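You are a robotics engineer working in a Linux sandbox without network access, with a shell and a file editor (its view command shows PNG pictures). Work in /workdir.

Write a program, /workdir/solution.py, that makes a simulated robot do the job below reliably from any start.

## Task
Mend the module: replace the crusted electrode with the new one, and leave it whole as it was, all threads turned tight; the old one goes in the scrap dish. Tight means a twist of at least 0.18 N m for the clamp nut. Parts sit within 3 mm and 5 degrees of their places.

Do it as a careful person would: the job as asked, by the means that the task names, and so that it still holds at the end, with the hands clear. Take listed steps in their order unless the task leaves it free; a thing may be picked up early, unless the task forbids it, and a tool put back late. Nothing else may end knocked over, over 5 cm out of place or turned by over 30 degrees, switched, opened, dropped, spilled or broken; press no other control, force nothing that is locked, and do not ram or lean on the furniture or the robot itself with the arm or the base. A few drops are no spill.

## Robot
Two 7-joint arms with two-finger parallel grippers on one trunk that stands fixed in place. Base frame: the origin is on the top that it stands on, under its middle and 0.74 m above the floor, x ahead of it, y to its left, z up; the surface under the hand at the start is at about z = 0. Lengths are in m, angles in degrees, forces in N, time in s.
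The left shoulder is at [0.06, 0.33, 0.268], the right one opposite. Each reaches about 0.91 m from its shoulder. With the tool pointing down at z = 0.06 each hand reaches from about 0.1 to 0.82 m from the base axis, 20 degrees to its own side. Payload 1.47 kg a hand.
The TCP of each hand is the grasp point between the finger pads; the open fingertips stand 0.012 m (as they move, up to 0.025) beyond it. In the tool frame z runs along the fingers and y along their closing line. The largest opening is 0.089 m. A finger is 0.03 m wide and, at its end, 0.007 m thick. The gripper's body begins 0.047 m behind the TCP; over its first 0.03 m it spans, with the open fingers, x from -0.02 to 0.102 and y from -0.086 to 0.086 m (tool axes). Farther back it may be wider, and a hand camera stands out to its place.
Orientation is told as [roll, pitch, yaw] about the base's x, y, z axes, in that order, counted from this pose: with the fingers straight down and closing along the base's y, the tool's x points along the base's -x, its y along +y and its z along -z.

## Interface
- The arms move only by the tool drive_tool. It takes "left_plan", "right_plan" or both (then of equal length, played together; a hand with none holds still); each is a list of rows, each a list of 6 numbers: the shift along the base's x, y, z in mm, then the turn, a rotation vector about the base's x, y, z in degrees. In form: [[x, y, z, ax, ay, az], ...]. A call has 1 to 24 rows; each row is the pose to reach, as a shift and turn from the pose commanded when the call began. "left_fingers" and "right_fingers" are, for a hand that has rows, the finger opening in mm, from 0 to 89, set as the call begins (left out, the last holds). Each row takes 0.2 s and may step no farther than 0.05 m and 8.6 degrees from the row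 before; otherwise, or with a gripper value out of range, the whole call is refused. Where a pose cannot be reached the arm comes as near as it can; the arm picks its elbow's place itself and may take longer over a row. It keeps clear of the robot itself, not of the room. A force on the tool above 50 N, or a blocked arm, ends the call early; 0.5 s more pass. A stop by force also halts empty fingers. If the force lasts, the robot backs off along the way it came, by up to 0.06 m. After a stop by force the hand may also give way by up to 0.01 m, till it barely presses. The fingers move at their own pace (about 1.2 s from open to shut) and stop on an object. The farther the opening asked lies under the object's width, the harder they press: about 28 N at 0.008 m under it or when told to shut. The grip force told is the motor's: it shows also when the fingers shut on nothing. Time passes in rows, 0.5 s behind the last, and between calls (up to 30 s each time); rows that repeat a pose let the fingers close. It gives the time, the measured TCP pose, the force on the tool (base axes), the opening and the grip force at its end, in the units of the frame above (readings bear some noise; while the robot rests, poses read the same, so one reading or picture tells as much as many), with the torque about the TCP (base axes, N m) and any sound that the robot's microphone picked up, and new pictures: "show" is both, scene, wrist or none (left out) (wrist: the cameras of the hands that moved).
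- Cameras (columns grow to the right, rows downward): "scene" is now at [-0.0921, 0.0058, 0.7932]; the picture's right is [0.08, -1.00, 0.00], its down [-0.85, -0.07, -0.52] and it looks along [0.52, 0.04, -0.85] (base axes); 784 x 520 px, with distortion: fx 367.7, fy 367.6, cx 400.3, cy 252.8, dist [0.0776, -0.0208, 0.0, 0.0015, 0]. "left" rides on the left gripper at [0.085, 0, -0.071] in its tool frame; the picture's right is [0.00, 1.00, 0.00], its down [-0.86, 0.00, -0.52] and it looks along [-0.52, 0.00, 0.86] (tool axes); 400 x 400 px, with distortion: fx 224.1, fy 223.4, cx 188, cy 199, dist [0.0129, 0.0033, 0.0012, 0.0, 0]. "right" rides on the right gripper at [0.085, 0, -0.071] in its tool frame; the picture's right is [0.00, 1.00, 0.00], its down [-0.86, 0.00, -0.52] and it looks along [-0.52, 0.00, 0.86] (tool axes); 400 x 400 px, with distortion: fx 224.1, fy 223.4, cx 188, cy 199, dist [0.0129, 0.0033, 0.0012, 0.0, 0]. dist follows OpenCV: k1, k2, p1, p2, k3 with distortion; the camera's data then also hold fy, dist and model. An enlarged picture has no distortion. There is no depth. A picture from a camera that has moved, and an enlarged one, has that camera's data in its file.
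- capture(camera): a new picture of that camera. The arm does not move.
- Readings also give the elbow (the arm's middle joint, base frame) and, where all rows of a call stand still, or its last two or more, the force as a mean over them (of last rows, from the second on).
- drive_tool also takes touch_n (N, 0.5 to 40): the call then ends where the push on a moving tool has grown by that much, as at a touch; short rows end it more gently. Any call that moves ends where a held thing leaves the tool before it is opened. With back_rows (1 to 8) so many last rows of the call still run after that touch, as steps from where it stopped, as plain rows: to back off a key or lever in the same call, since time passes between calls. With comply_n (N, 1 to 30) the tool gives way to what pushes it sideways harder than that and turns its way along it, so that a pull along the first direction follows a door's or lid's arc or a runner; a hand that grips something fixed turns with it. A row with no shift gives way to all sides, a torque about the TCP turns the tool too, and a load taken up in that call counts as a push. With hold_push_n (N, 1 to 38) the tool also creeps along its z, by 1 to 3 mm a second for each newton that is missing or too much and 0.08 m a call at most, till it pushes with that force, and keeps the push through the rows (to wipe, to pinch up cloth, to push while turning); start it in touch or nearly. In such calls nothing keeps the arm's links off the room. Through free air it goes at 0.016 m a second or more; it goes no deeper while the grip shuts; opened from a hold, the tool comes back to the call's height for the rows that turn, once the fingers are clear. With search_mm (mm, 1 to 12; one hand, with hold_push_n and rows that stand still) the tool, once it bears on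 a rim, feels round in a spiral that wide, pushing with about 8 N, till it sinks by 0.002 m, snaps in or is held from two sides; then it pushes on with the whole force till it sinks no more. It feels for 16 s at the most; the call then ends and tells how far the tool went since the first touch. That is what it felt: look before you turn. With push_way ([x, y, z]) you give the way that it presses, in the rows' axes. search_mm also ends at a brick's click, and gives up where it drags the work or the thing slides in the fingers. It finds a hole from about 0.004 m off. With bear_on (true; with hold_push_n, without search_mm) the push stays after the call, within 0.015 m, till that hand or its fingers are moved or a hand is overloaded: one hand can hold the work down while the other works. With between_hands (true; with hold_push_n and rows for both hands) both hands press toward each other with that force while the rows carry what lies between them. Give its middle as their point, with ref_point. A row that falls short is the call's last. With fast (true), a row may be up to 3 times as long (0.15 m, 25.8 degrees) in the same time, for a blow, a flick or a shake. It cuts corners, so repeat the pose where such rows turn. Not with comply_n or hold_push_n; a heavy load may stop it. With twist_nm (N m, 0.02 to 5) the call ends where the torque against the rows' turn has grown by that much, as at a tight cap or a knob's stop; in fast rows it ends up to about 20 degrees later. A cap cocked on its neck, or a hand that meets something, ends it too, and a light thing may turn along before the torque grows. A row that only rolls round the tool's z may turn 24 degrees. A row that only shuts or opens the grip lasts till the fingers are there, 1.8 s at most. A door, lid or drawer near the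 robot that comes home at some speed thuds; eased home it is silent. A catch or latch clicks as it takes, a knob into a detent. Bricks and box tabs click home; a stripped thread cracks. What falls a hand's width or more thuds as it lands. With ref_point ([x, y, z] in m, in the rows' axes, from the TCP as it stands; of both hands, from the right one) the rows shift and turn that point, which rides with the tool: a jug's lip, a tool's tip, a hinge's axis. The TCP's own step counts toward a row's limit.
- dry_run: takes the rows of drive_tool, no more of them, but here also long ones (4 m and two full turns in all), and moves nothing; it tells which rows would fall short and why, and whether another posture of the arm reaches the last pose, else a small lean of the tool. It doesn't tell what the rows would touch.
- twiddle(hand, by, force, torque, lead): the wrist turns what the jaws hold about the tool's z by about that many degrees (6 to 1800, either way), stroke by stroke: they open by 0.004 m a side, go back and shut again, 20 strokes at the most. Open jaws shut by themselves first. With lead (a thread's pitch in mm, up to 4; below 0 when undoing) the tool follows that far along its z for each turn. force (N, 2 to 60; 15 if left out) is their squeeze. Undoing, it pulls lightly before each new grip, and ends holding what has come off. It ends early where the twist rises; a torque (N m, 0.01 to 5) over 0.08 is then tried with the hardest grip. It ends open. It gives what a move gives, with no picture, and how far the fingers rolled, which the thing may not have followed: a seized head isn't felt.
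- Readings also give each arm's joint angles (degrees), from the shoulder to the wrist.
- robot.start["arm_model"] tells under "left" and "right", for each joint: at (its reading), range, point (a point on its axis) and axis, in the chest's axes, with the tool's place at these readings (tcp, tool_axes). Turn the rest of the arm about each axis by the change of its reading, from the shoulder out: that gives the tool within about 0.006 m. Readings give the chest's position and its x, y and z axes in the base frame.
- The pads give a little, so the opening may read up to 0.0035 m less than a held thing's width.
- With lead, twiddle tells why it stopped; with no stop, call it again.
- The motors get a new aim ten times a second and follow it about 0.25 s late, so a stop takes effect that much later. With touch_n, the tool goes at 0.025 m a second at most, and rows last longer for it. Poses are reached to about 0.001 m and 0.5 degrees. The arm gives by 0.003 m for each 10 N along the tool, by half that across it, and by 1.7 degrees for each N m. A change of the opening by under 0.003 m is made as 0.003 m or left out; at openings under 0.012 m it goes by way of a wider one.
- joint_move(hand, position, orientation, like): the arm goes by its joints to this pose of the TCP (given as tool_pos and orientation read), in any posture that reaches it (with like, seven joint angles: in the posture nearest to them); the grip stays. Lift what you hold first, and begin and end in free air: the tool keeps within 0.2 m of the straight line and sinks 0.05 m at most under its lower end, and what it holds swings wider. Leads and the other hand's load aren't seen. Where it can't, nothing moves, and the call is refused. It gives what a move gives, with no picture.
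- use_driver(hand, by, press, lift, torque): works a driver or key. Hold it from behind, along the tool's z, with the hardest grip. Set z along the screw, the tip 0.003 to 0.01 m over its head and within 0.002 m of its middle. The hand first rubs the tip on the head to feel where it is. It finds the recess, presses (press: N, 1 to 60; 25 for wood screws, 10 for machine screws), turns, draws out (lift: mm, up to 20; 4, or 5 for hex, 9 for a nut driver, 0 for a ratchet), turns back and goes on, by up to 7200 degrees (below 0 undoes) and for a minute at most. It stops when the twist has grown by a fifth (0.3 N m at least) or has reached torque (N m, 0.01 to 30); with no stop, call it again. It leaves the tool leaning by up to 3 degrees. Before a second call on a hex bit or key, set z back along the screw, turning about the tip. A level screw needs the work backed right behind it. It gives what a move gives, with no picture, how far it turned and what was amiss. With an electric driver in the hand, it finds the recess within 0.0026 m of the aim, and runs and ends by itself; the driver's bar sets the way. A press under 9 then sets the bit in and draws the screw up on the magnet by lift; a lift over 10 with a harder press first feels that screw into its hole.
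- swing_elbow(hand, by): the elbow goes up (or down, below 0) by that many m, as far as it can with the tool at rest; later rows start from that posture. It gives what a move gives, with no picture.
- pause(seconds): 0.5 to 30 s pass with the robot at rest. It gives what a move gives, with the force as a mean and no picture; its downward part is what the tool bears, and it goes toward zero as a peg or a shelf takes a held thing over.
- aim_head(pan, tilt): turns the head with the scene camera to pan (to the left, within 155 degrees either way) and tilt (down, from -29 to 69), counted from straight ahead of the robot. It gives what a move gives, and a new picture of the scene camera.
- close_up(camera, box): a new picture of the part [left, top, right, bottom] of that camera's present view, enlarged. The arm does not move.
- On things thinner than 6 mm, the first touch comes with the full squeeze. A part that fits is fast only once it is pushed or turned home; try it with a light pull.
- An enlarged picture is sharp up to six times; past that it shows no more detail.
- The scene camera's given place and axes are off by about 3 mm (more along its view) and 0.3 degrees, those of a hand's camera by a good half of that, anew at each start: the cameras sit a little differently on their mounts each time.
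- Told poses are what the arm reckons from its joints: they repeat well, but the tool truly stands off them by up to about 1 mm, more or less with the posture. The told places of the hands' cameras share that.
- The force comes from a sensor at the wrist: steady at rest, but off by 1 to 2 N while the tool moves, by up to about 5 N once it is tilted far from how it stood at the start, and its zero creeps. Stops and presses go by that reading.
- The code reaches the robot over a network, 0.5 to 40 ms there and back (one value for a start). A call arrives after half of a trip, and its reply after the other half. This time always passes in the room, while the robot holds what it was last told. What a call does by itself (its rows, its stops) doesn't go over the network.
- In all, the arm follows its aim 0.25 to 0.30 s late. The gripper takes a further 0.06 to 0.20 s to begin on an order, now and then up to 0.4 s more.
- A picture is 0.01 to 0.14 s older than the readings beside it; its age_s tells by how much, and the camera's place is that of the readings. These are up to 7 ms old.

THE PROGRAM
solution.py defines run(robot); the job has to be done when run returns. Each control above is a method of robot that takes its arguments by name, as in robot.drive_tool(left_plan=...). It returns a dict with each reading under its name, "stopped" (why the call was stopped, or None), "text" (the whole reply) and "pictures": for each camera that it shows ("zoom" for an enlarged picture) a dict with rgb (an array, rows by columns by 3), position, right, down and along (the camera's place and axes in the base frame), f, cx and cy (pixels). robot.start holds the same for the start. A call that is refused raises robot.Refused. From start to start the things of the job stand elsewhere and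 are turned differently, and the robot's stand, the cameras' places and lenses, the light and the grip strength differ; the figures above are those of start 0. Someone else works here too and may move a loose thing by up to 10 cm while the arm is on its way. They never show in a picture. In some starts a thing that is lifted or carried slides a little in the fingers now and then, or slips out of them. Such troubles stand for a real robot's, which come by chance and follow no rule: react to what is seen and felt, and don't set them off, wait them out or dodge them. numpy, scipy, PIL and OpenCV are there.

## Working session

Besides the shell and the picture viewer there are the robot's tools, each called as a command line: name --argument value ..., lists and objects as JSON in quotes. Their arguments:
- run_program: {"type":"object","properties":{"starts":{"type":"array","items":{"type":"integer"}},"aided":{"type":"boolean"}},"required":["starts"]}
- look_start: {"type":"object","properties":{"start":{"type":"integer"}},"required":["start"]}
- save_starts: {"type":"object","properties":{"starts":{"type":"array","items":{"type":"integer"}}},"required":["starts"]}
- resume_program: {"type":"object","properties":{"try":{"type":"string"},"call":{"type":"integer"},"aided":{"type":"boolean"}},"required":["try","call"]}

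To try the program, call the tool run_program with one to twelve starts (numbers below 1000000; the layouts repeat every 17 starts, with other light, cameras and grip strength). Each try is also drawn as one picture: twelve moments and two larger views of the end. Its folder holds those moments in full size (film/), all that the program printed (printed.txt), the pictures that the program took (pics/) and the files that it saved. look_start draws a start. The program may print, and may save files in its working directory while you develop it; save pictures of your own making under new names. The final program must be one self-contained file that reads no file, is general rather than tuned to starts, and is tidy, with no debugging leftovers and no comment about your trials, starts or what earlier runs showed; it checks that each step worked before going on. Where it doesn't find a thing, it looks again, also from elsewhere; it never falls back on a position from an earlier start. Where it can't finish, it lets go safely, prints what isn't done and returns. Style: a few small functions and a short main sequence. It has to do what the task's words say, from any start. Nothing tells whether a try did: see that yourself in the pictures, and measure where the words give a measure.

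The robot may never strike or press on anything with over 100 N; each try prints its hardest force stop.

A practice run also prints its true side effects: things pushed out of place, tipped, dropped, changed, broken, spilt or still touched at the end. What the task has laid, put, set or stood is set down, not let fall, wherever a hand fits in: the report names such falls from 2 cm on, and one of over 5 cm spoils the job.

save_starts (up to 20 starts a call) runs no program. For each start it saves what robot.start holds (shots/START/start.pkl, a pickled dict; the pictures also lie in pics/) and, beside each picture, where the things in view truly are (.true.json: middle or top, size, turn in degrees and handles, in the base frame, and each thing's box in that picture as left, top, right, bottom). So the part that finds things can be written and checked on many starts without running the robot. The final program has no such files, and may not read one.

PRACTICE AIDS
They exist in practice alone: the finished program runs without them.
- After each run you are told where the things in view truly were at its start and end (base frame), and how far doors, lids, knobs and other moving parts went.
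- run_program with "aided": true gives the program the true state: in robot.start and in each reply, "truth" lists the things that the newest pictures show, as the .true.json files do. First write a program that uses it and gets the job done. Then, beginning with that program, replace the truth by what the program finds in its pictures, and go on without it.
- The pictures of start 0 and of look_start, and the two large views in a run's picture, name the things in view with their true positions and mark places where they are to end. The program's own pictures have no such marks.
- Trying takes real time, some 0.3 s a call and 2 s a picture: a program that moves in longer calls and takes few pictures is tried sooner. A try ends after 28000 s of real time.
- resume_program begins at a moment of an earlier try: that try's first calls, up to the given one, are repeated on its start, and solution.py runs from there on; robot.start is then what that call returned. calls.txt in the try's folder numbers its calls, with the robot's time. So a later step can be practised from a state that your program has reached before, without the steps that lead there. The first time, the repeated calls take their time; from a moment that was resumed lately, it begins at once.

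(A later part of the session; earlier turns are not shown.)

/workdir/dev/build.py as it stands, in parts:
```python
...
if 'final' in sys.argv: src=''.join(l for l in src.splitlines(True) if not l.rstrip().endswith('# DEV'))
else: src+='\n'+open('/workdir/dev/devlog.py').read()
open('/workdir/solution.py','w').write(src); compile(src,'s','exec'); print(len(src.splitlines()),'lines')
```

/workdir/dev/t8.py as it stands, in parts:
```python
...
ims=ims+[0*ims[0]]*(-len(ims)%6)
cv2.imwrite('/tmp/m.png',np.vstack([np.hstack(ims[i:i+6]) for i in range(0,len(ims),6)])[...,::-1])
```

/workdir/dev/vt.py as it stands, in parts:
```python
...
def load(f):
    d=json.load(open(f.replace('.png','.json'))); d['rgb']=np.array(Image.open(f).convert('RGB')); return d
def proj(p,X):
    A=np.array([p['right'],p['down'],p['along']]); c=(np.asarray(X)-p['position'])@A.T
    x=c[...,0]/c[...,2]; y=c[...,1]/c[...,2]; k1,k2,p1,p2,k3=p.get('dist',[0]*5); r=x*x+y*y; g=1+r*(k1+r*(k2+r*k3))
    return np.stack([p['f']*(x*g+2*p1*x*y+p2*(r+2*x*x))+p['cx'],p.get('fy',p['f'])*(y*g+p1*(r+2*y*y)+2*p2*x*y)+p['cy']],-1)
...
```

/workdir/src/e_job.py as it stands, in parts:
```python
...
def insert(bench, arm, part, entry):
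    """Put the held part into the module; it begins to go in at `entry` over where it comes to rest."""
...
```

run_program --starts '[340,341,342,343,344,345,346,347,349,352,353,355]' --aided true

```text
start 340: the program ran to its end; ended at 435 s after 252 calls; force stops 0; side effects: em nut1 on the floor; em spent was dropped, not set down; picture: runs/022_start340/film.png
truly, at the start (base frame, m): electrode module middle [0.478, -0.039, 0.061], turned 167.0 degrees; sodium electrode middle [0.533, -0.051, 0.076], turned 167.0 degrees; new electrode middle [0.732, 0.093, 0.023], turned -27.0 degrees; chloride electrode middle [0.478, -0.039, 0.076], turned 167.0 degrees; calcium electrode middle [0.451, -0.033, 0.076], turned 167.0 degrees; reference electrode middle [0.424, -0.027, 0.076], turned 167.0 degrees; clamp bar middle [0.478, -0.039, 0.105], turned 167.0 degrees; clamp nut middle [0.564, -0.058, 0.119], turned 167.0 degrees; clamp nut middle [0.392, -0.02, 0.119], turned 167.0 degrees; electrode cover middle [0.478, -0.039, 0.1], turned 167.0 degrees; crusted electrode middle [0.506, -0.045, 0.076], turned 167.0 degrees; dish top [0.226, -0.074, 0.004], turned 142.0 degrees; module leaflet middle [0.558, -0.283, 0.133], turned -166.0 degrees; scrap dish middle [0.226, -0.074, 0.013], turned 142.0 degrees
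truly, at the end (base frame, m): electrode module middle [0.478, -0.039, 0.061], turned 167.0 degrees; sodium electrode middle [0.533, -0.051, 0.076], turned 167.0 degrees; new electrode middle [0.717, 0.015, 0.011], turned -165.0 degrees; chloride electrode middle [0.478, -0.039, 0.076], turned 167.0 degrees; calcium electrode middle [0.451, -0.033, 0.076], turned 168.0 degrees; reference electrode middle [0.423, -0.027, 0.076], turned 168.0 degrees; clamp bar middle [0.565, 0.189, 0.006], turned 172.0 degrees; clamp nut middle [0.401, -0.144, 0.008], turned -16.0 degrees; clamp nut middle [0.658, 1.046, -0.732], turned -153.0 degrees; electrode cover middle [0.455, 0.07, 0.041], turned 166.0 degrees; crusted electrode middle [0.499, 0.002, 0.068], turned 143.0 degrees; dish top [0.226, -0.074, 0.004], turned 142.0 degrees; module leaflet middle [0.558, -0.283, 0.133], turned -166.0 degrees

start 341: the program ran to its end; ended at 432 s after 247 calls; force stops 0; side effects: em spent was dropped, not set down; picture: runs/022_start341/film.png
truly, at the start (base frame, m): electrode module middle [0.6, -0.156, 0.061], turned 110.0 degrees; sodium electrode middle [0.62, -0.208, 0.076], turned 110.0 degrees; new electrode middle [0.609, -0.346, 0.023], turned 44.0 degrees; chloride electrode middle [0.6, -0.156, 0.076], turned 110.0 degrees; calcium electrode middle [0.591, -0.129, 0.076], turned 110.0 degrees; reference electrode middle [0.581, -0.103, 0.076], turned 110.0 degrees; clamp bar middle [0.6, -0.155, 0.105], turned 110.0 degrees; clamp nut middle [0.631, -0.238, 0.119], turned 110.0 degrees; clamp nut middle [0.57, -0.073, 0.119], turned 110.0 degrees; electrode cover middle [0.6, -0.156, 0.1], turned 110.0 degrees; crusted electrode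 middle [0.61, -0.182, 0.076], turned 110.0 degrees; dish top [0.556, 0.083, 0.004], turned -12.0 degrees; module leaflet middle [0.416, -0.205, 0.133], turned 92.0 degrees; scrap dish middle [0.556, 0.083, 0.013], turned -12.0 degrees
truly, at the end (base frame, m): electrode module middle [0.6, -0.155, 0.061], turned 110.0 degrees; sodium electrode middle [0.62, -0.208, 0.076], turned 110.0 degrees; new electrode middle [0.555, 0.011, 0.011], turned 156.0 degrees; chloride electrode middle [0.6, -0.156, 0.076], turned 110.0 degrees; calcium electrode middle [0.591, -0.129, 0.076], turned 110.0 degrees; reference electrode middle [0.581, -0.103, 0.076], turned 110.0 degrees; clamp bar middle [0.681, -0.374, 0.01], turned 104.0 degrees; clamp nut middle [0.51, -0.579, 0.014], turned 94.0 degrees; clamp nut middle [0.52, -0.121, 0.014], turned -72.0 degrees; electrode cover middle [0.394, 0.074, 0.028], turned 177.0 degrees; crusted electrode middle [0.528, 0.071, 0.013], turned -99.0 degrees; dish top [0.604, 0.112, 0.004], turned -17.0 degrees; module leaflet middle [0.415, -0.207, 0.133], turned 93.0 degrees

start 342: the program ran to its end; ended at 406 s after 237 calls; force stops 0; side effects: em spent was dropped, not set down; picture: runs/022_start342/film.png
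truly, at the start (base frame, m): electrode module middle [0.342, 0.414, 0.061], turned 166.0 degrees; sodium electrode middle [0.396, 0.4, 0.076], turned 166.0 degrees; new electrode middle [0.518, 0.438, 0.023], turned -36.0 degrees; chloride electrode middle [0.342, 0.414, 0.076], turned 166.0 degrees; calcium electrode middle [0.314, 0.421, 0.076], turned 166.0 degrees; reference electrode middle [0.287, 0.427, 0.076], turned 166.0 degrees; clamp bar middle [0.342, 0.414, 0.105], turned 166.0 degrees; clamp nut middle [0.427, 0.392, 0.119], turned 166.0 degrees; clamp nut middle [0.256, 0.435, 0.119], turned 166.0 degrees; electrode cover middle [0.342, 0.414, 0.1], turned 166.0 degrees; crusted electrode middle [0.369, 0.407, 0.076], turned 166.0 degrees; dish top [0.259, 0.161, 0.004], turned -178.0 degrees; module leaflet middle [0.521, 0.004, 0.133], turned -138.0 degrees; scrap dish middle [0.259, 0.161, 0.013], turned -178.0 degrees
truly, at the end (base frame, m):

start 343: the program ran to its end; ended at 401 s after 227 calls; force stops 0; side effects: em nut0 on the floor; em spent was dropped, not set down; picture: runs/022_start343/film.png
truly, at the start (base frame, m): electrode module middle [0.585, -0.004, 0.061], turned 148.0 degrees; sodium electrode middle [0.632, -0.034, 0.076], turned 148.0 degrees; new electrode middle [0.745, 0.125, 0.023], turned -98.0 degrees; chloride electrode middle [0.585, -0.004, 0.076], turned 148.0 degrees; calcium electrode middle [0.561, 0.011, 0.076], turned 148.0 degrees; reference electrode middle [0.538, 0.026, 0.076], turned 148.0 degrees; clamp bar middle [0.585, -0.004, 0.105], turned 148.0 degrees; clamp nut middle [0.659, -0.051, 0.119], turned 148.0 degrees; clamp nut middle [0.51, 0.043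, 0.119], turned 148.0 degrees; electrode cover middle [0.585, -0.004, 0.1], turned 148.0 degrees; crusted electrode middle [0.608, -0.019, 0.076], turned 148.0 degrees; dish top [0.295, 0.094, 0.004], turned -69.0 degrees; module leaflet middle [0.546, -0.279, 0.133], turned -169.0 degrees; scrap dish middle [0.295, 0.094, 0.013], turned -69.0 degrees
truly, at the end (base frame, m): electrode module middle [0.585, -0.004, 0.061], turned 148.0 degrees; sodium electrode middle [0.632, -0.034, 0.076], turned 148.0 degrees; new electrode middle [0.745, 0.125, 0.023], turned -98.0 degrees; chloride electrode middle [0.585, -0.004, 0.076], turned 148.0 degrees; calcium electrode middle [0.561, 0.011, 0.076], turned 148.0 degrees; reference electrode middle [0.537, 0.026, 0.076], turned 148.0 degrees; clamp bar middle [0.624, 0.261, 0.006], turned 147.0 degrees; clamp nut middle [0.368, 0.073, 0.014], turned -29.0 degrees; electrode cover middle [0.438, -0.063, 0.055], turned 137.0 degrees; crusted electrode middle [0.547, 0.158, 0.013], turned 40.0 degrees; dish top [0.294, 0.094, 0.004], turned -70.0 degrees; module leaflet middle [0.546, -0.279, 0.133], turned -169.0 degrees

start 344: the program ran to its end; ended at 384 s after 233 calls; force stops 0; side effects: em spent was dropped, not set down; picture: runs/022_start344/film.png
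truly, at the start (base frame, m): electrode module middle [0.209, 0.074, 0.061], turned -142.0 degrees; sodium electrode middle [0.253, 0.108, 0.076], turned -142.0 degrees; new electrode middle [0.189, 0.37, 0.023], turned -36.0 degrees; chloride electrode middle [0.209, 0.074, 0.076], turned -142.0 degrees; calcium electrode middle [0.187, 0.057, 0.076], turned -142.0 degrees; reference electrode middle [0.164, 0.04, 0.076], turned -142.0 degrees; clamp bar middle [0.209, 0.074, 0.105], turned -142.0 degrees; clamp nut middle [0.279, 0.128, 0.119], turned -142.0 degrees; clamp nut middle [0.139, 0.02, 0.119], turned -142.0 degrees; electrode cover middle [0.209, 0.074, 0.1], turned -142.0 degrees; crusted electrode middle [0.231, 0.091, 0.076], turned -142.0 degrees; dish top [0.202, -0.192, 0.004], turned -83.0 degrees; module leaflet middle [0.497, 0.09, 0.133], turned -82.0 degrees; scrap dish middle [0.202, -0.192, 0.013], turned -83.0 degrees
truly, at the end (base frame, m): electrode module middle [0.209, 0.074, 0.061], turned -142.0 degrees; sodium electrode middle [0.253, 0.109, 0.076], turned -142.0 degrees; new electrode middle [0.189, 0.37, 0.023], turned -36.0 degrees; chloride electrode middle [0.209, 0.074, 0.076], turned -142.0 degrees; calcium electrode middle [0.186, 0.057, 0.076], turned -142.0 degrees; reference electrode middle [0.164, 0.04, 0.076], turned -142.0 degrees; clamp bar middle [0.29, -0.082, 0.006], turned -164.0 degrees; clamp nut middle [0.394, -0.119, 0.014], turned -125.0 degrees; clamp nut middle [0.457, -0.538, 0.008], turned 48.0 degrees; electrode cover middle [0.365, 0.319, 0.055], turned -146.0 degrees; crusted electrode middle [0.38, 0.022, 0.011], turned 89.0 degrees; dish top [0.201, -0.194, 0.004], turned -84.0 degrees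; module leaflet middle [0.497, 0.09, 0.133], turned -82.0 degrees; black electrode plate middle [0.29, -0.427, 0.038], turned -90.0 degrees

start 345: the program ran to its end; ended at 419 s after 240 calls; force stops 0; side effects: em spent was dropped, not set down; picture: runs/022_start345/film.png
truly, at the start (base frame, m): electrode module middle [0.387, 0.332, 0.061], turned -152.0 degrees; sodium electrode middle [0.436, 0.358, 0.076], turned -152.0 degrees; chloride electrode middle [0.387, 0.332, 0.076], turned -152.0 degrees; calcium electrode middle [0.362, 0.319, 0.076], turned -152.0 degrees; reference electrode middle [0.337, 0.306, 0.076], turned -152.0 degrees; clamp bar middle [0.387, 0.332, 0.105], turned -152.0 degrees; clamp nut middle [0.465, 0.373, 0.119], turned -152.0 degrees; clamp nut middle [0.309, 0.291, 0.119], turned -152.0 degrees; electrode cover middle [0.387, 0.332, 0.1], turned -152.0 degrees; crusted electrode middle [0.412, 0.345, 0.076], turned -152.0 degrees; dish top [0.168, 0.116, 0.004], turned 168.0 degrees; module leaflet middle [0.413, -0.001, 0.133], turned -129.0 degrees; scrap dish middle [0.168, 0.116, 0.013], turned 168.0 degrees
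truly, at the end (base frame, m):

start 346: the program ran to its end; ended at 404 s after 243 calls; force stops 0; side effects: em spent was dropped, not set down; picture: runs/022_start346/film.png
truly, at the start (base frame, m): electrode module middle [0.361, 0.211, 0.061], turned -120.0 degrees; sodium electrode middle [0.388, 0.26, 0.076], turned -120.0 degrees; new electrode middle [0.534, 0.315, 0.023], turned 70.0 degrees; chloride electrode middle [0.361, 0.211, 0.076], turned -120.0 degrees; calcium electrode middle [0.347, 0.187, 0.076], turned -120.0 degrees; reference electrode middle [0.333, 0.162, 0.076], turned -120.0 degrees; clamp bar middle [0.36, 0.211, 0.105], turned -120.0 degrees; clamp nut middle [0.404, 0.287, 0.119], turned -120.0 degrees; clamp nut middle [0.317, 0.135, 0.119], turned -120.0 degrees; electrode cover middle [0.361, 0.211, 0.1], turned -120.0 degrees; crusted electrode middle [0.374, 0.235, 0.076], turned -120.0 degrees; dish top [0.201, -0.086, 0.004], turned -136.0 degrees; module leaflet middle [0.502, -0.034, 0.133], turned -131.0 degrees; scrap dish middle [0.201, -0.086, 0.013], turned -136.0 degrees
truly, at the end (base frame, m):

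start 347: the program ran to its end; ended at 428 s after 247 calls; force stops 0; side effects: em spent was dropped, not set down; picture: runs/022_start347/film.png
truly, at the start (base frame, m): electrode module middle [0.457, 0.087, 0.061], turned 171.0 degrees; sodium electrode middle [0.512, 0.078, 0.076], turned 171.0 degrees; new electrode middle [0.741, 0.163, 0.023], turned -174.0 degrees; chloride electrode middle [0.457, 0.087, 0.076], turned 171.0 degrees; calcium electrode middle [0.429, 0.091, 0.076], turned 171.0 degrees; reference electrode middle [0.401, 0.096, 0.076], turned 171.0 degrees; clamp bar middle [0.457, 0.087, 0.105], turned 171.0 degrees; clamp nut middle [0.544, 0.073, 0.119], turned 171.0 degrees; clamp nut middle [0.37, 0.101, 0.119], turned 171.0 degrees; electrode cover middle [0.457, 0.087, 0.1], turned 171.0 degrees; crusted electrode middle [0.484, 0.083, 0.076], turned 171.0 degrees; dish top [0.161, 0.083, 0.004], turned 163.0 degrees; module leaflet middle [0.418, -0.18, 0.133], turned 161.0 degrees; scrap dish middle [0.161, 0.083, 0.013], turned 163.0 degrees
truly, at the end (base frame, m): electrode module middle [0.456, 0.088, 0.061], turned 171.0 degrees; sodium electrode middle [0.511, 0.079, 0.076], turned 171.0 degrees; new electrode middle [0.832, 0.137, 0.011], turned -13.0 degrees; chloride electrode middle [0.456, 0.088, 0.076], turned 171.0 degrees; calcium electrode middle [0.428, 0.092, 0.076], turned 171.0 degrees; reference electrode middle [0.401, 0.096, 0.076], turned 171.0 degrees; clamp bar middle [0.576, -0.014, 0.006], turned 171.0 degrees; clamp nut middle [0.46, -0.074, 0.008], turned -107.0 degrees; clamp nut middle [0.419, 0.052, 0.053], turned -148.0 degrees; electrode cover middle [0.463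, 0.231, 0.055], turned 168.0 degrees; crusted electrode middle [0.665, 0.152, 0.013], turned -110.0 degrees; dish top [0.161, 0.083, 0.004], turned 163.0 degrees; module leaflet middle [0.418, -0.18, 0.133], turned 161.0 degrees

start 349: the program ran to its end; ended at 384 s after 224 calls; force stops 0; side effects: em nut0 on the floor; em spent was dropped, not set down; picture: runs/022_start349/film.png
truly, at the start (base frame, m): electrode module middle [0.279, 0.176, 0.061], turned -102.0 degrees; sodium electrode middle [0.291, 0.23, 0.076], turned -102.0 degrees; new electrode middle [0.18, 0.341, 0.023], turned -168.0 degrees; chloride electrode middle [0.279, 0.176, 0.076], turned -102.0 degrees; calcium electrode middle [0.274, 0.148, 0.076], turned -102.0 degrees; reference electrode middle [0.268, 0.121, 0.076], turned -102.0 degrees; clamp bar middle [0.279, 0.176, 0.105], turned -102.0 degrees; clamp nut middle [0.298, 0.262, 0.119], turned -102.0 degrees; clamp nut middle [0.261, 0.09, 0.119], turned -102.0 degrees; electrode cover middle [0.279, 0.176, 0.1], turned -102.0 degrees; crusted electrode middle [0.285, 0.203, 0.076], turned -102.0 degrees; dish top [0.226, -0.174, 0.004], turned -119.0 degrees; module leaflet middle [0.515, 0.025, 0.133], turned -97.0 degrees; scrap dish middle [0.226, -0.174, 0.013], turned -119.0 degrees
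truly, at the end (base frame, m): electrode module middle [0.279, 0.176, 0.061], turned -102.0 degrees; sodium electrode middle [0.291, 0.23, 0.076], turned -102.0 degrees; new electrode middle [0.18, 0.341, 0.023], turned -168.0 degrees; chloride electrode middle [0.279, 0.176, 0.076], turned -102.0 degrees; calcium electrode middle [0.273, 0.148, 0.076], turned -102.0 degrees; reference electrode middle [0.267, 0.121, 0.076], turned -102.0 degrees; clamp bar middle [0.4, 0.368, 0.01], turned -97.0 degrees; clamp nut middle [0.148, -0.024, 0.008], turned 0.0 degrees; electrode cover middle [0.565, 0.362, 0.028], turned -146.0 degrees; crusted electrode middle [0.342, -0.042, 0.011], turned -24.0 degrees; dish top [0.226, -0.174, 0.004], turned -119.0 degrees

start 352: the program ran to its end; ended at 393 s after 212 calls; force stops 0; side effects: em spent was dropped, not set down; picture: runs/022_start352/film.png
truly, at the start (base frame, m): electrode module middle [0.171, -0.092, 0.061], turned -88.0 degrees; sodium electrode middle [0.169, -0.036, 0.076], turned -88.0 degrees; new electrode middle [0.182, 0.113, 0.023], turned 97.0 degrees; chloride electrode middle [0.171, -0.092, 0.076], turned -88.0 degrees; calcium electrode middle [0.172, -0.12, 0.076], turned -88.0 degrees; reference electrode middle [0.173, -0.148, 0.076], turned -88.0 degrees; clamp bar middle [0.171, -0.092, 0.105], turned -88.0 degrees; clamp nut middle [0.168, -0.004, 0.119], turned -88.0 degrees; clamp nut middle [0.174, -0.18, 0.119], turned -88.0 degrees; electrode cover middle [0.171, -0.092, 0.1], turned -88.0 degrees; crusted electrode middle [0.17, -0.064, 0.076], turned -88.0 degrees; dish top [0.289, -0.304, 0.004], turned 137.0 degrees; scrap dish middle [0.289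, -0.304, 0.013], turned 137.0 degrees; module leaflet middle [0.548, -0.325, 0.133], turned -70.0 degrees; black electrode plate middle [0.34, -0.777, 0.038], turned -90.0 degrees; red electrode plate middle [0.34, -0.819, 0.038], turned -90.0 degrees
truly, at the end (base frame, m): electrode module middle [0.17, -0.093, 0.061], turned -88.0 degrees; sodium electrode middle [0.169, -0.037, 0.076], turned -88.0 degrees; new electrode middle [0.182, 0.113, 0.023], turned 97.0 degrees; chloride electrode middle [0.17, -0.093, 0.076], turned -88.0 degrees; calcium electrode middle [0.171, -0.121, 0.076], turned -88.0 degrees; reference electrode middle [0.172, -0.149, 0.076], turned -88.0 degrees; clamp bar middle [0.273, -0.046, 0.062], turned -88.0 degrees; clamp nut middle [0.307, 0.014, 0.07], turned 168.0 degrees; clamp nut middle [0.273, -0.121, 0.076], turned 0.0 degrees; electrode cover middle [0.283, -0.017, 0.028], turned -92.0 degrees; crusted electrode middle [0.289, -0.333, 0.028], turned -28.0 degrees; dish top [0.288, -0.306, 0.004], turned 137.0 degrees; module leaflet middle [0.548, -0.325, 0.133], turned -70.0 degrees; scrap dish middle [0.288, -0.306, 0.013], turned 137.0 degrees

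start 353: the program ran to its end; ended at 382 s after 227 calls; force stops 0; side effects: em spent was dropped, not set down; picture: runs/022_start353/film.png
truly, at the start (base frame, m): electrode module middle [0.534, 0.06, 0.061], turned 168.0 degrees; sodium electrode middle [0.589, 0.048, 0.076], turned 168.0 degrees; new electrode middle [0.854, 0.133, 0.023], turned 51.0 degrees; chloride electrode middle [0.534, 0.06, 0.076], turned 168.0 degrees; calcium electrode middle [0.507, 0.066, 0.076], turned 168.0 degrees; reference electrode middle [0.479, 0.072, 0.076], turned 168.0 degrees; clamp bar middle [0.534, 0.06, 0.105], turned 168.0 degrees; clamp nut middle [0.62, 0.041, 0.119], turned 168.0 degrees; clamp nut middle [0.448, 0.079, 0.119], turned 168.0 degrees; electrode cover middle [0.534, 0.06, 0.1], turned 168.0 degrees; crusted electrode middle [0.561, 0.054, 0.076], turned 168.0 degrees; dish top [0.282, 0.16, 0.004], turned -94.0 degrees; module leaflet middle [0.574, -0.183, 0.133], turned 177.0 degrees; scrap dish middle [0.282, 0.16, 0.013], turned -94.0 degrees
truly, at the end (base frame, m): electrode module middle [0.533, 0.061, 0.061], turned 168.0 degrees; sodium electrode middle [0.588, 0.049, 0.076], turned 168.0 degrees; new electrode middle [0.854, 0.133, 0.023], turned 51.0 degrees; chloride electrode middle [0.533, 0.06, 0.076], turned 167.0 degrees; calcium electrode middle [0.506, 0.066, 0.076], turned 168.0 degrees; reference electrode middle [0.478, 0.073, 0.076], turned 168.0 degrees; clamp bar middle [0.68, 0.212, 0.006], turned 109.0 degrees; clamp nut middle [0.501, -0.05, 0.008], turned -79.0 degrees; clamp nut middle [0.24, -0.08, 0.008], turned -31.0 degrees; electrode cover middle [0.534, 0.172, 0.04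], turned 164.0 degrees; crusted electrode middle [0.445, -0.053, 0.011], turned -92.0 degrees; dish top [0.282, 0.16, 0.004], turned -94.0 degrees; module leaflet middle [0.574, -0.183, 0.133], turned 177.0 degrees

start 355: the program ran to its end; ended at 404 s after 246 calls; force stops 0; side effects: em spent was dropped, not set down; picture: runs/022_start355/film.png
truly, at the start (base frame, m): electrode module middle [0.416, 0.22, 0.061], turned -91.0 degrees; sodium electrode middle [0.417, 0.276, 0.076], turned -91.0 degrees; new electrode middle [0.481, 0.434, 0.023], turned 67.0 degrees; chloride electrode middle [0.416, 0.22, 0.076], turned -91.0 degrees; calcium electrode middle [0.416, 0.192, 0.076], turned -91.0 degrees; reference electrode middle [0.415, 0.164, 0.076], turned -91.0 degrees; clamp bar middle [0.416, 0.22, 0.105], turned -91.0 degrees; clamp nut middle [0.418, 0.308, 0.119], turned -91.0 degrees; clamp nut middle [0.415, 0.132, 0.119], turned -91.0 degrees; electrode cover middle [0.416, 0.22, 0.1], turned -91.0 degrees; crusted electrode middle [0.417, 0.248, 0.076], turned -91.0 degrees; dish top [0.16, -0.024, 0.004], turned -154.0 degrees; module leaflet middle [0.498, -0.061, 0.133], turned -138.0 degrees; scrap dish middle [0.16, -0.024, 0.013], turned -154.0 degrees
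truly, at the end (base frame, m): electrode module middle [0.416, 0.22, 0.061], turned -91.0 degrees; sodium electrode middle [0.417, 0.276, 0.076], turned -91.0 degrees; new electrode middle [0.483, 0.746, 0.013], turned 74.0 degrees; chloride electrode middle [0.416, 0.22, 0.076], turned -91.0 degrees; calcium electrode middle [0.415, 0.192, 0.076], turned -91.0 degrees; reference electrode middle [0.415, 0.164, 0.076], turned -91.0 degrees; clamp bar middle [0.314, 0.106, 0.006], turned -98.0 degrees; clamp nut middle [0.097, 0.262, 0.014], turned 130.0 degrees; clamp nut middle [0.491, 0.082, 0.008], turned 6.0 degrees; electrode cover middle [0.867, 0.304, 0.028], turned -79.0 degrees; crusted electrode middle [0.489, 0.11, 0.019], turned 105.0 degrees; dish top [0.16, -0.024, 0.004], turned -154.0 degrees
```

```bash
cd /workdir; grep -h "DROP" runs/022_start*/log.txt | sed 's/^ *[0-9.]* DROP //' | sort | sed 's/array//; s/  */ /g'; ls runs/022_start340
```

```text
bar [ 0.274 -0.047 0.175] u 0.38 (([-0.001, 0.001, 0.062]), 0)
bar [ 0.288 -0.073 0.175] u 0.71 (([ 0.002, -0.009, 0.006]), 0)
bar [ 0.574 -0.012 0.175] u 0.72 (([ 0.002, -0.002, 0.006]), 0)
bar [ 0.674 -0.373 0.175] u 0.74 (([ 0.007, -0.001, 0.01 ]), 90)
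bar [0.263 0.126 0.176] u 0.60 []
bar [0.319 0.114 0.175] u 0.71 (([-0.005, -0.008, 0.006]), 0)
bar [0.336 0.341 0.175] u 0.70 (([0.064, 0.027, 0.01 ]), 90)
bar [0.473 0.371 0.175] u 0.50 []
bar [0.517 0.071 0.174] u 0.48 (([0.048, 0.118, 0.006]), 0)
bar [0.533 0.093 0.175] u 0.50 (([0.091, 0.168, 0.006]), 0)
bar [0.586 0.314 0.175] u 0.78 []
bar [0.636 0.177 0.175] u 0.62 (([0.044, 0.035, 0.006]), 180)
cover [ 0.425 -0.06 0.175] u 0.65 (([ 0.013, -0.003, 0.055]), 0)
cover [0.319 0.004 0.176] u 0.59 (([-0.036, -0.021, 0.028]), 90)
cover [0.371 0.384 0.175] u 0.57 (([-0.044, 0.091, 0.028]), 90)
cover [0.378 0.326 0.175] u 0.67 (([-0.013, -0.007, 0.055]), 0)
cover [0.431 0.355 0.175] u 0.76 (([0.134, 0.007, 0.028]), 90)
cover [0.443 0.566 0.177] u 0.64 (([ 0.014, -0.058, 0.028]), 90)
cover [0.456 0.093 0.176] u 0.57 (([-0.002, -0.025, 0.041]), 76)
cover [0.458 0.213 0.175] u 0.69 (([0.005, 0.018, 0.055]), 0)
cover [0.468 0.532 0.175] u 0.72 (([ 0.029, -0.032, 0.028]), 90)
cover [0.474 0.089 0.175] u 0.71 (([-0.08 , -0.015, 0.028]), 90)
cover [0.553 0.209 0.176] u 0.71 (([-0.02 , -0.039, 0.04 ]), 76)
cover [0.582 0.277 0.176] u 0.63 (([0.285, 0.027, 0.028]), 90)
crusted electrode [ 0.333 -0.043 0.175] u 0.65 (([-0.044, -0.29 , 0.028]), 123)
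crusted electrode [ 0.485 -0.011 0.174] u 0.13 (([0.014, 0.013, 0.068]), 0)
crusted electrode [0.244 0.06 0.175] u 0.12 (([ 0.136, -0.038, 0.011]), 90)
crusted electrode [0.29 0.173 0.175] u 0.12 (([ 0.052, -0.215, 0.011]), 90)
crusted electrode [0.376 0.525 0.176] u 0.68 []
crusted electrode [0.377 0.367 0.174] u 0.17 []
crusted electrode [0.44 0.385 0.175] u 0.77 []
crusted electrode [0.508 0.03 0.175] u 0.60 (([0.026, 0.013, 0.013]), 90)
crusted electrode [0.516 0.083 0.176] u 0.54 (([0.031, 0.075, 0.013]), 90)
crusted electrode [0.52 0.043 0.176] u 0.17 (([-0.075, -0.096, 0.011]), 90)
crusted electrode [0.569 0.174 0.176] u 0.49 (([ 0.096, -0.022, 0.013]), 90)
crusted electrode [0.593 0.234 0.175] u 0.79 (([-0.104, -0.124, 0.019]), 64)
new electrode [ 0.527 -0.043 0.176] u 0.55 (([0.028, 0.054, 0.011]), 90)
new electrode [0.298 0.563 0.175] u 0.47 []
new electrode [0.49 0.424 0.175] u 0.05 (([-0.007, 0.322, 0.013]), 90)
new electrode [0.551 0.368 0.176] u 0.43 []
new electrode [0.657 0.069 0.175] u 0.10 (([ 0.06 , -0.054, 0.011]), 90)
new electrode [0.692 0.201 0.176] u 0.41 (([ 0.14 , -0.064, 0.011]), 90)
nut [ 0.174 -0.18 0.172] u -0.05 (([-0.001, -0.001, 0.125]), 0)
nut [ 0.189 -0.003 0.173] u 0.35 (([ 0.268, -0.535, 0.008]), 0)
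nut [ 0.293 -0.007 0.173] u 0.54 (([0.014, 0.021, 0.07 ]), 90)
nut [ 0.395 -0.142 0.174] u 0.76 (([ 0.006, -0.002, 0.008]), 0)
nut [ 0.57 -0.072 0.173] u -0.09 (([-0.05 , -0.049, 0.014]), 90)
nut [ 0.582 -0.025 0.174] u 0.68 (([-0.122, -0.049, 0.008]), 0)
nut [ 0.635 -0.247 0.174] u 0.05 (([-0.125, -0.332, 0.014]), 90)
nut [0.26 0.43 0.173] u 0.03 []
nut [0.266 0.142 0.173] u 0.41 (([-0. , -0. , 0.119]), 0)
nut [0.28 0.091 0.173] u 0.21 (([ 0.114, -0.155, 0.014]), 90)
nut [0.293 0.042 0.173] u 0.40 (([-0.145, -0.066, 0.008]), 180)
nut [0.309 0.077 0.174] u 0.46 []
nut [0.327 0.091 0.173] u 0.65 (([0.172, 0.006, 0.008]), 180)
nut [0.361 0.032 0.173] u 0.68 (([-0.121, -0.112, 0.008]), 0)
nut [0.374 0.098 0.173] u 0.02 (([ 0.045, -0.046, 0.053]), 0)
nut [0.387 0.296 0.173] u 0.27 []
nut [0.396 0.273 0.173] u 0.16 (([-0.299, -0.011, 0.014]), 90)
nut [0.425 0.284 0.174] u 0.10 []
nut [0.425 0.387 0.174] u 0.04 (([ 0.048, -0.106, 0.008]), 0)
nut [0.457 0.126 0.174] u 0.77 (([-0.089, -0.053, 0.014]), 90)
nut [0.472 0.12 0.174] u 0.74 (([ 0.186, 0.926, -0.732]), 180)
nut [0.51 0.351 0.173] u 0.34 []
nut [0.546 0.033 0.173] u 0.24 (([-0.045, -0.083, 0.008]), 180)
nut [0.601 0.002 0.173] u 0.27 (([ 4.341, 1.821, -0.726]), 90)
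calls.txt
drops.pkl
film
film.png
log.txt
pics
printed.txt
solution.py
```

```bash
cd /workdir && cat > dev/drops.py <<'EOF'
import pickle,glob,numpy as np
def drops():
    out=[]
    for f in sorted(glob.glob('/workdir/runs/022_start*/drops.pkl')):
        for i,r in enumerate(pickle.load(open(f,'rb'))): r['id']=f.split('start')[1][:3]+'.%d'%i; r['i']=i; out.append(r)
    return out
EOF
cat > /tmp/v.py <<'EOF'
import sys; sys.path.insert(0,'/workdir/dev')
from drops import *; from vt import *
ims=[]
for r in drops():
    t=r['t']
    if not t or (t['tilt']==0 and t['centre'][2]<0.06 and r['name']!='nut' and r['name']!='bar'): continue
    best=None
    for p,T,g in r['views']:
        uv=proj(p,t['centre']); d=np.linalg.norm(uv-[188,130])
        if best is None or d<best[0]: best=(d,p,uv)
    d,p,uv=best
    if d>170: continue
    h=110 if r['name'] in('cover','bar') else 40
    M=np.float32([[80/h,0,80-uv[0]*80/h],[0,80/h,80-uv[1]*80/h]]); im=cv2.warpAffine(p['rgb'],M,(160,160),flags=cv2.INTER_CUBIC)
    cv2.putText(im,f"{r['id']} {t['tilt']}",(2,12),0,.4,(255,0,255)); ims.append((r['name'],im))
ims=[i for n,i in sorted(ims,key=lambda x:x[0])]; print(len(ims)); ims+=[0*ims[0]]*(-len(ims)%10)
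cv2.imwrite('/tmp/m.png',np.vstack([np.hstack(ims[i:i+10]) for i in range(0,len(ims),10)])[...,::-1])
print(drops()[1]['t'])
EOF
python3 /tmp/v.py
```

```text
46
{'name': 'clamp nut', 'centre': [0.658, 1.046, -0.732], 'size': [0.028, 0.028, 0.016], 'yaw': -153.0, 'tilt': 180, 'foot_top_z': [-0.74, -0.724]}
```

View /tmp/m.png

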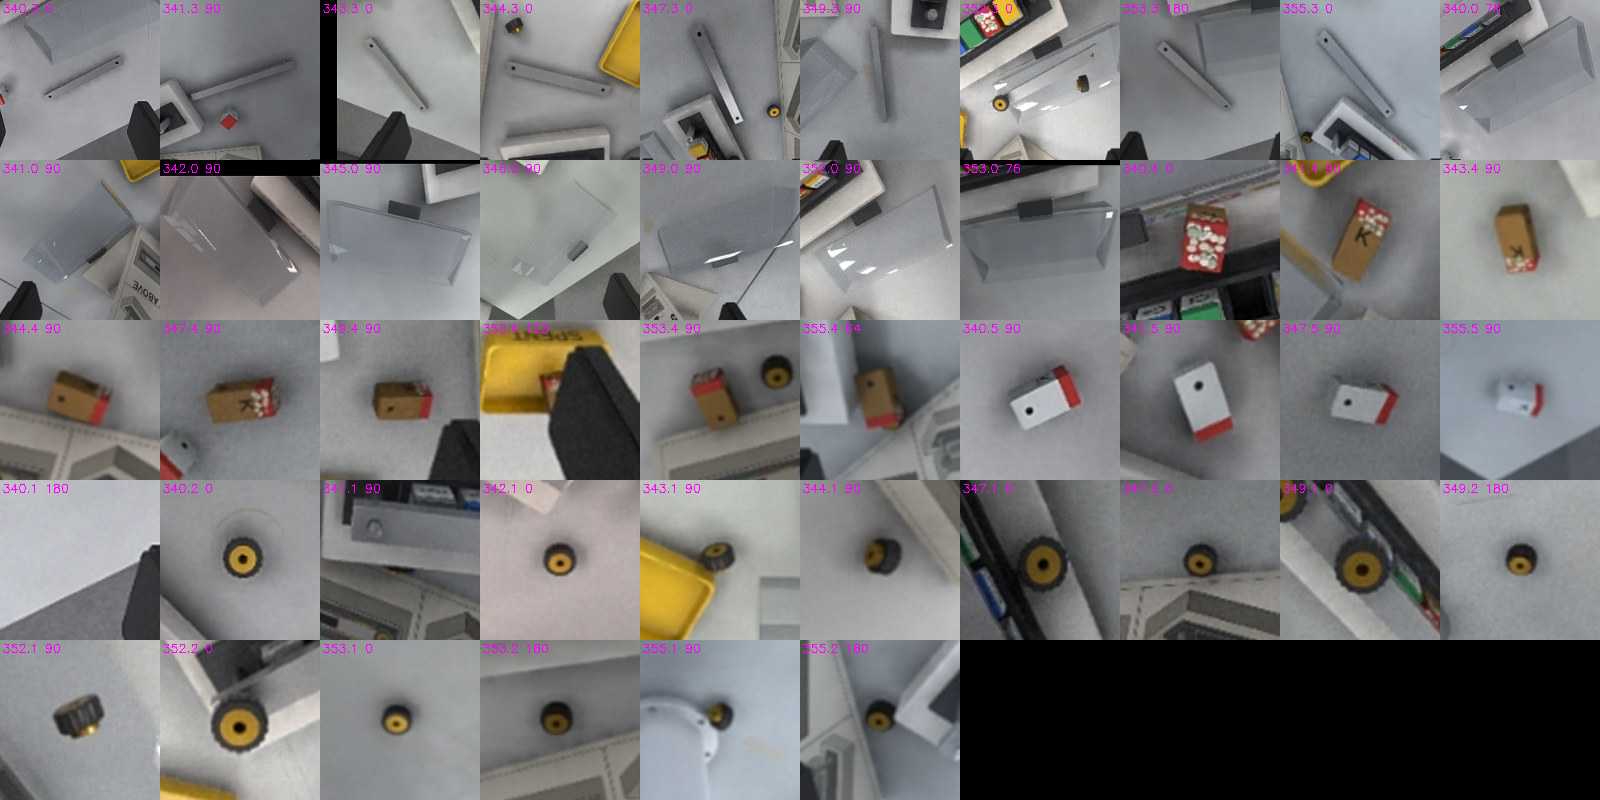

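```bash
cd /workdir && cp -r src /tmp/src_v2 && cat > /tmp/v.py <<'EOF'
import sys; sys.path.insert(0,'/workdir/dev')
from drops import *; from vt import *
def cam(p):
    q=dict(p); q.update(position=np.array([.085,0,-.071]),right=[0,1,0],down=[-.857,0,-.515],along=[-.515,0,.857]); return q
def hulls(g):
    tip=0.025-0.013*(g/0.089)**2
    def sect(x,a,b,z): return [[i*x,g/2+j,z] for i in(-1,1) for j in (a,b)]
    A=sect(.017,-.001,.010,tip+.002)+sect(.017,-.001,.022,tip-.05)
    B=sect(.024,0,.028,tip-.042)+[[i*.03,y,-.055] for i in (-1,1) for y in (.005,.085)]
    return [np.array(h)*[1,s,1] for h in (A,B) for s in (-1,1)]
ims=[]
P='/workdir/runs/021_start303/pics/'
for p,g in ((drops()[0]['views'][0][0],.089),(load(P+'287_left.png'),.056),(load(P+'292_left.png'),.026),(load('/workdir/runs/021_start304/pics/579_left.png'),.014)):
    im=np.clip((p['rgb']/255.)**.6*255,0,255).astype(np.uint8).copy()
    for h in hulls(g): cv2.polylines(im,[cv2.convexHull(proj(cam(p),h).astype(np.int32))],True,(255,0,255))
    ims.append(im)
row=[]
for r in drops():
    if r['id'] in('352.1','344.1','343.1','349.2','340.2'):
        for p,T,g in r['views']:
            uv=proj(p,r['t']['centre']); h=22
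            if 20<uv[0]<380 and 20<uv[1]<330:
                im=cv2.warpAffine(p['rgb'],np.float32([[80/h,0,80-uv[0]*80/h],[0,80/h,80-uv[1]*80/h]]),(160,160),flags=cv2.INTER_CUBIC); cv2.putText(im,f"{r['id']} {r['t']['tilt']}",(2,12),0,.4,(255,0,255)); row.append(im)
row=(row+[0*row[0]]*20)[:20]
cv2.imwrite('/tmp/m.png',np.vstack([np.hstack(ims),np.hstack(row[:10]),np.hstack(row[10:])])[...,::-1])
EOF
python3 /tmp/v.py
```

```text
(no output)
```

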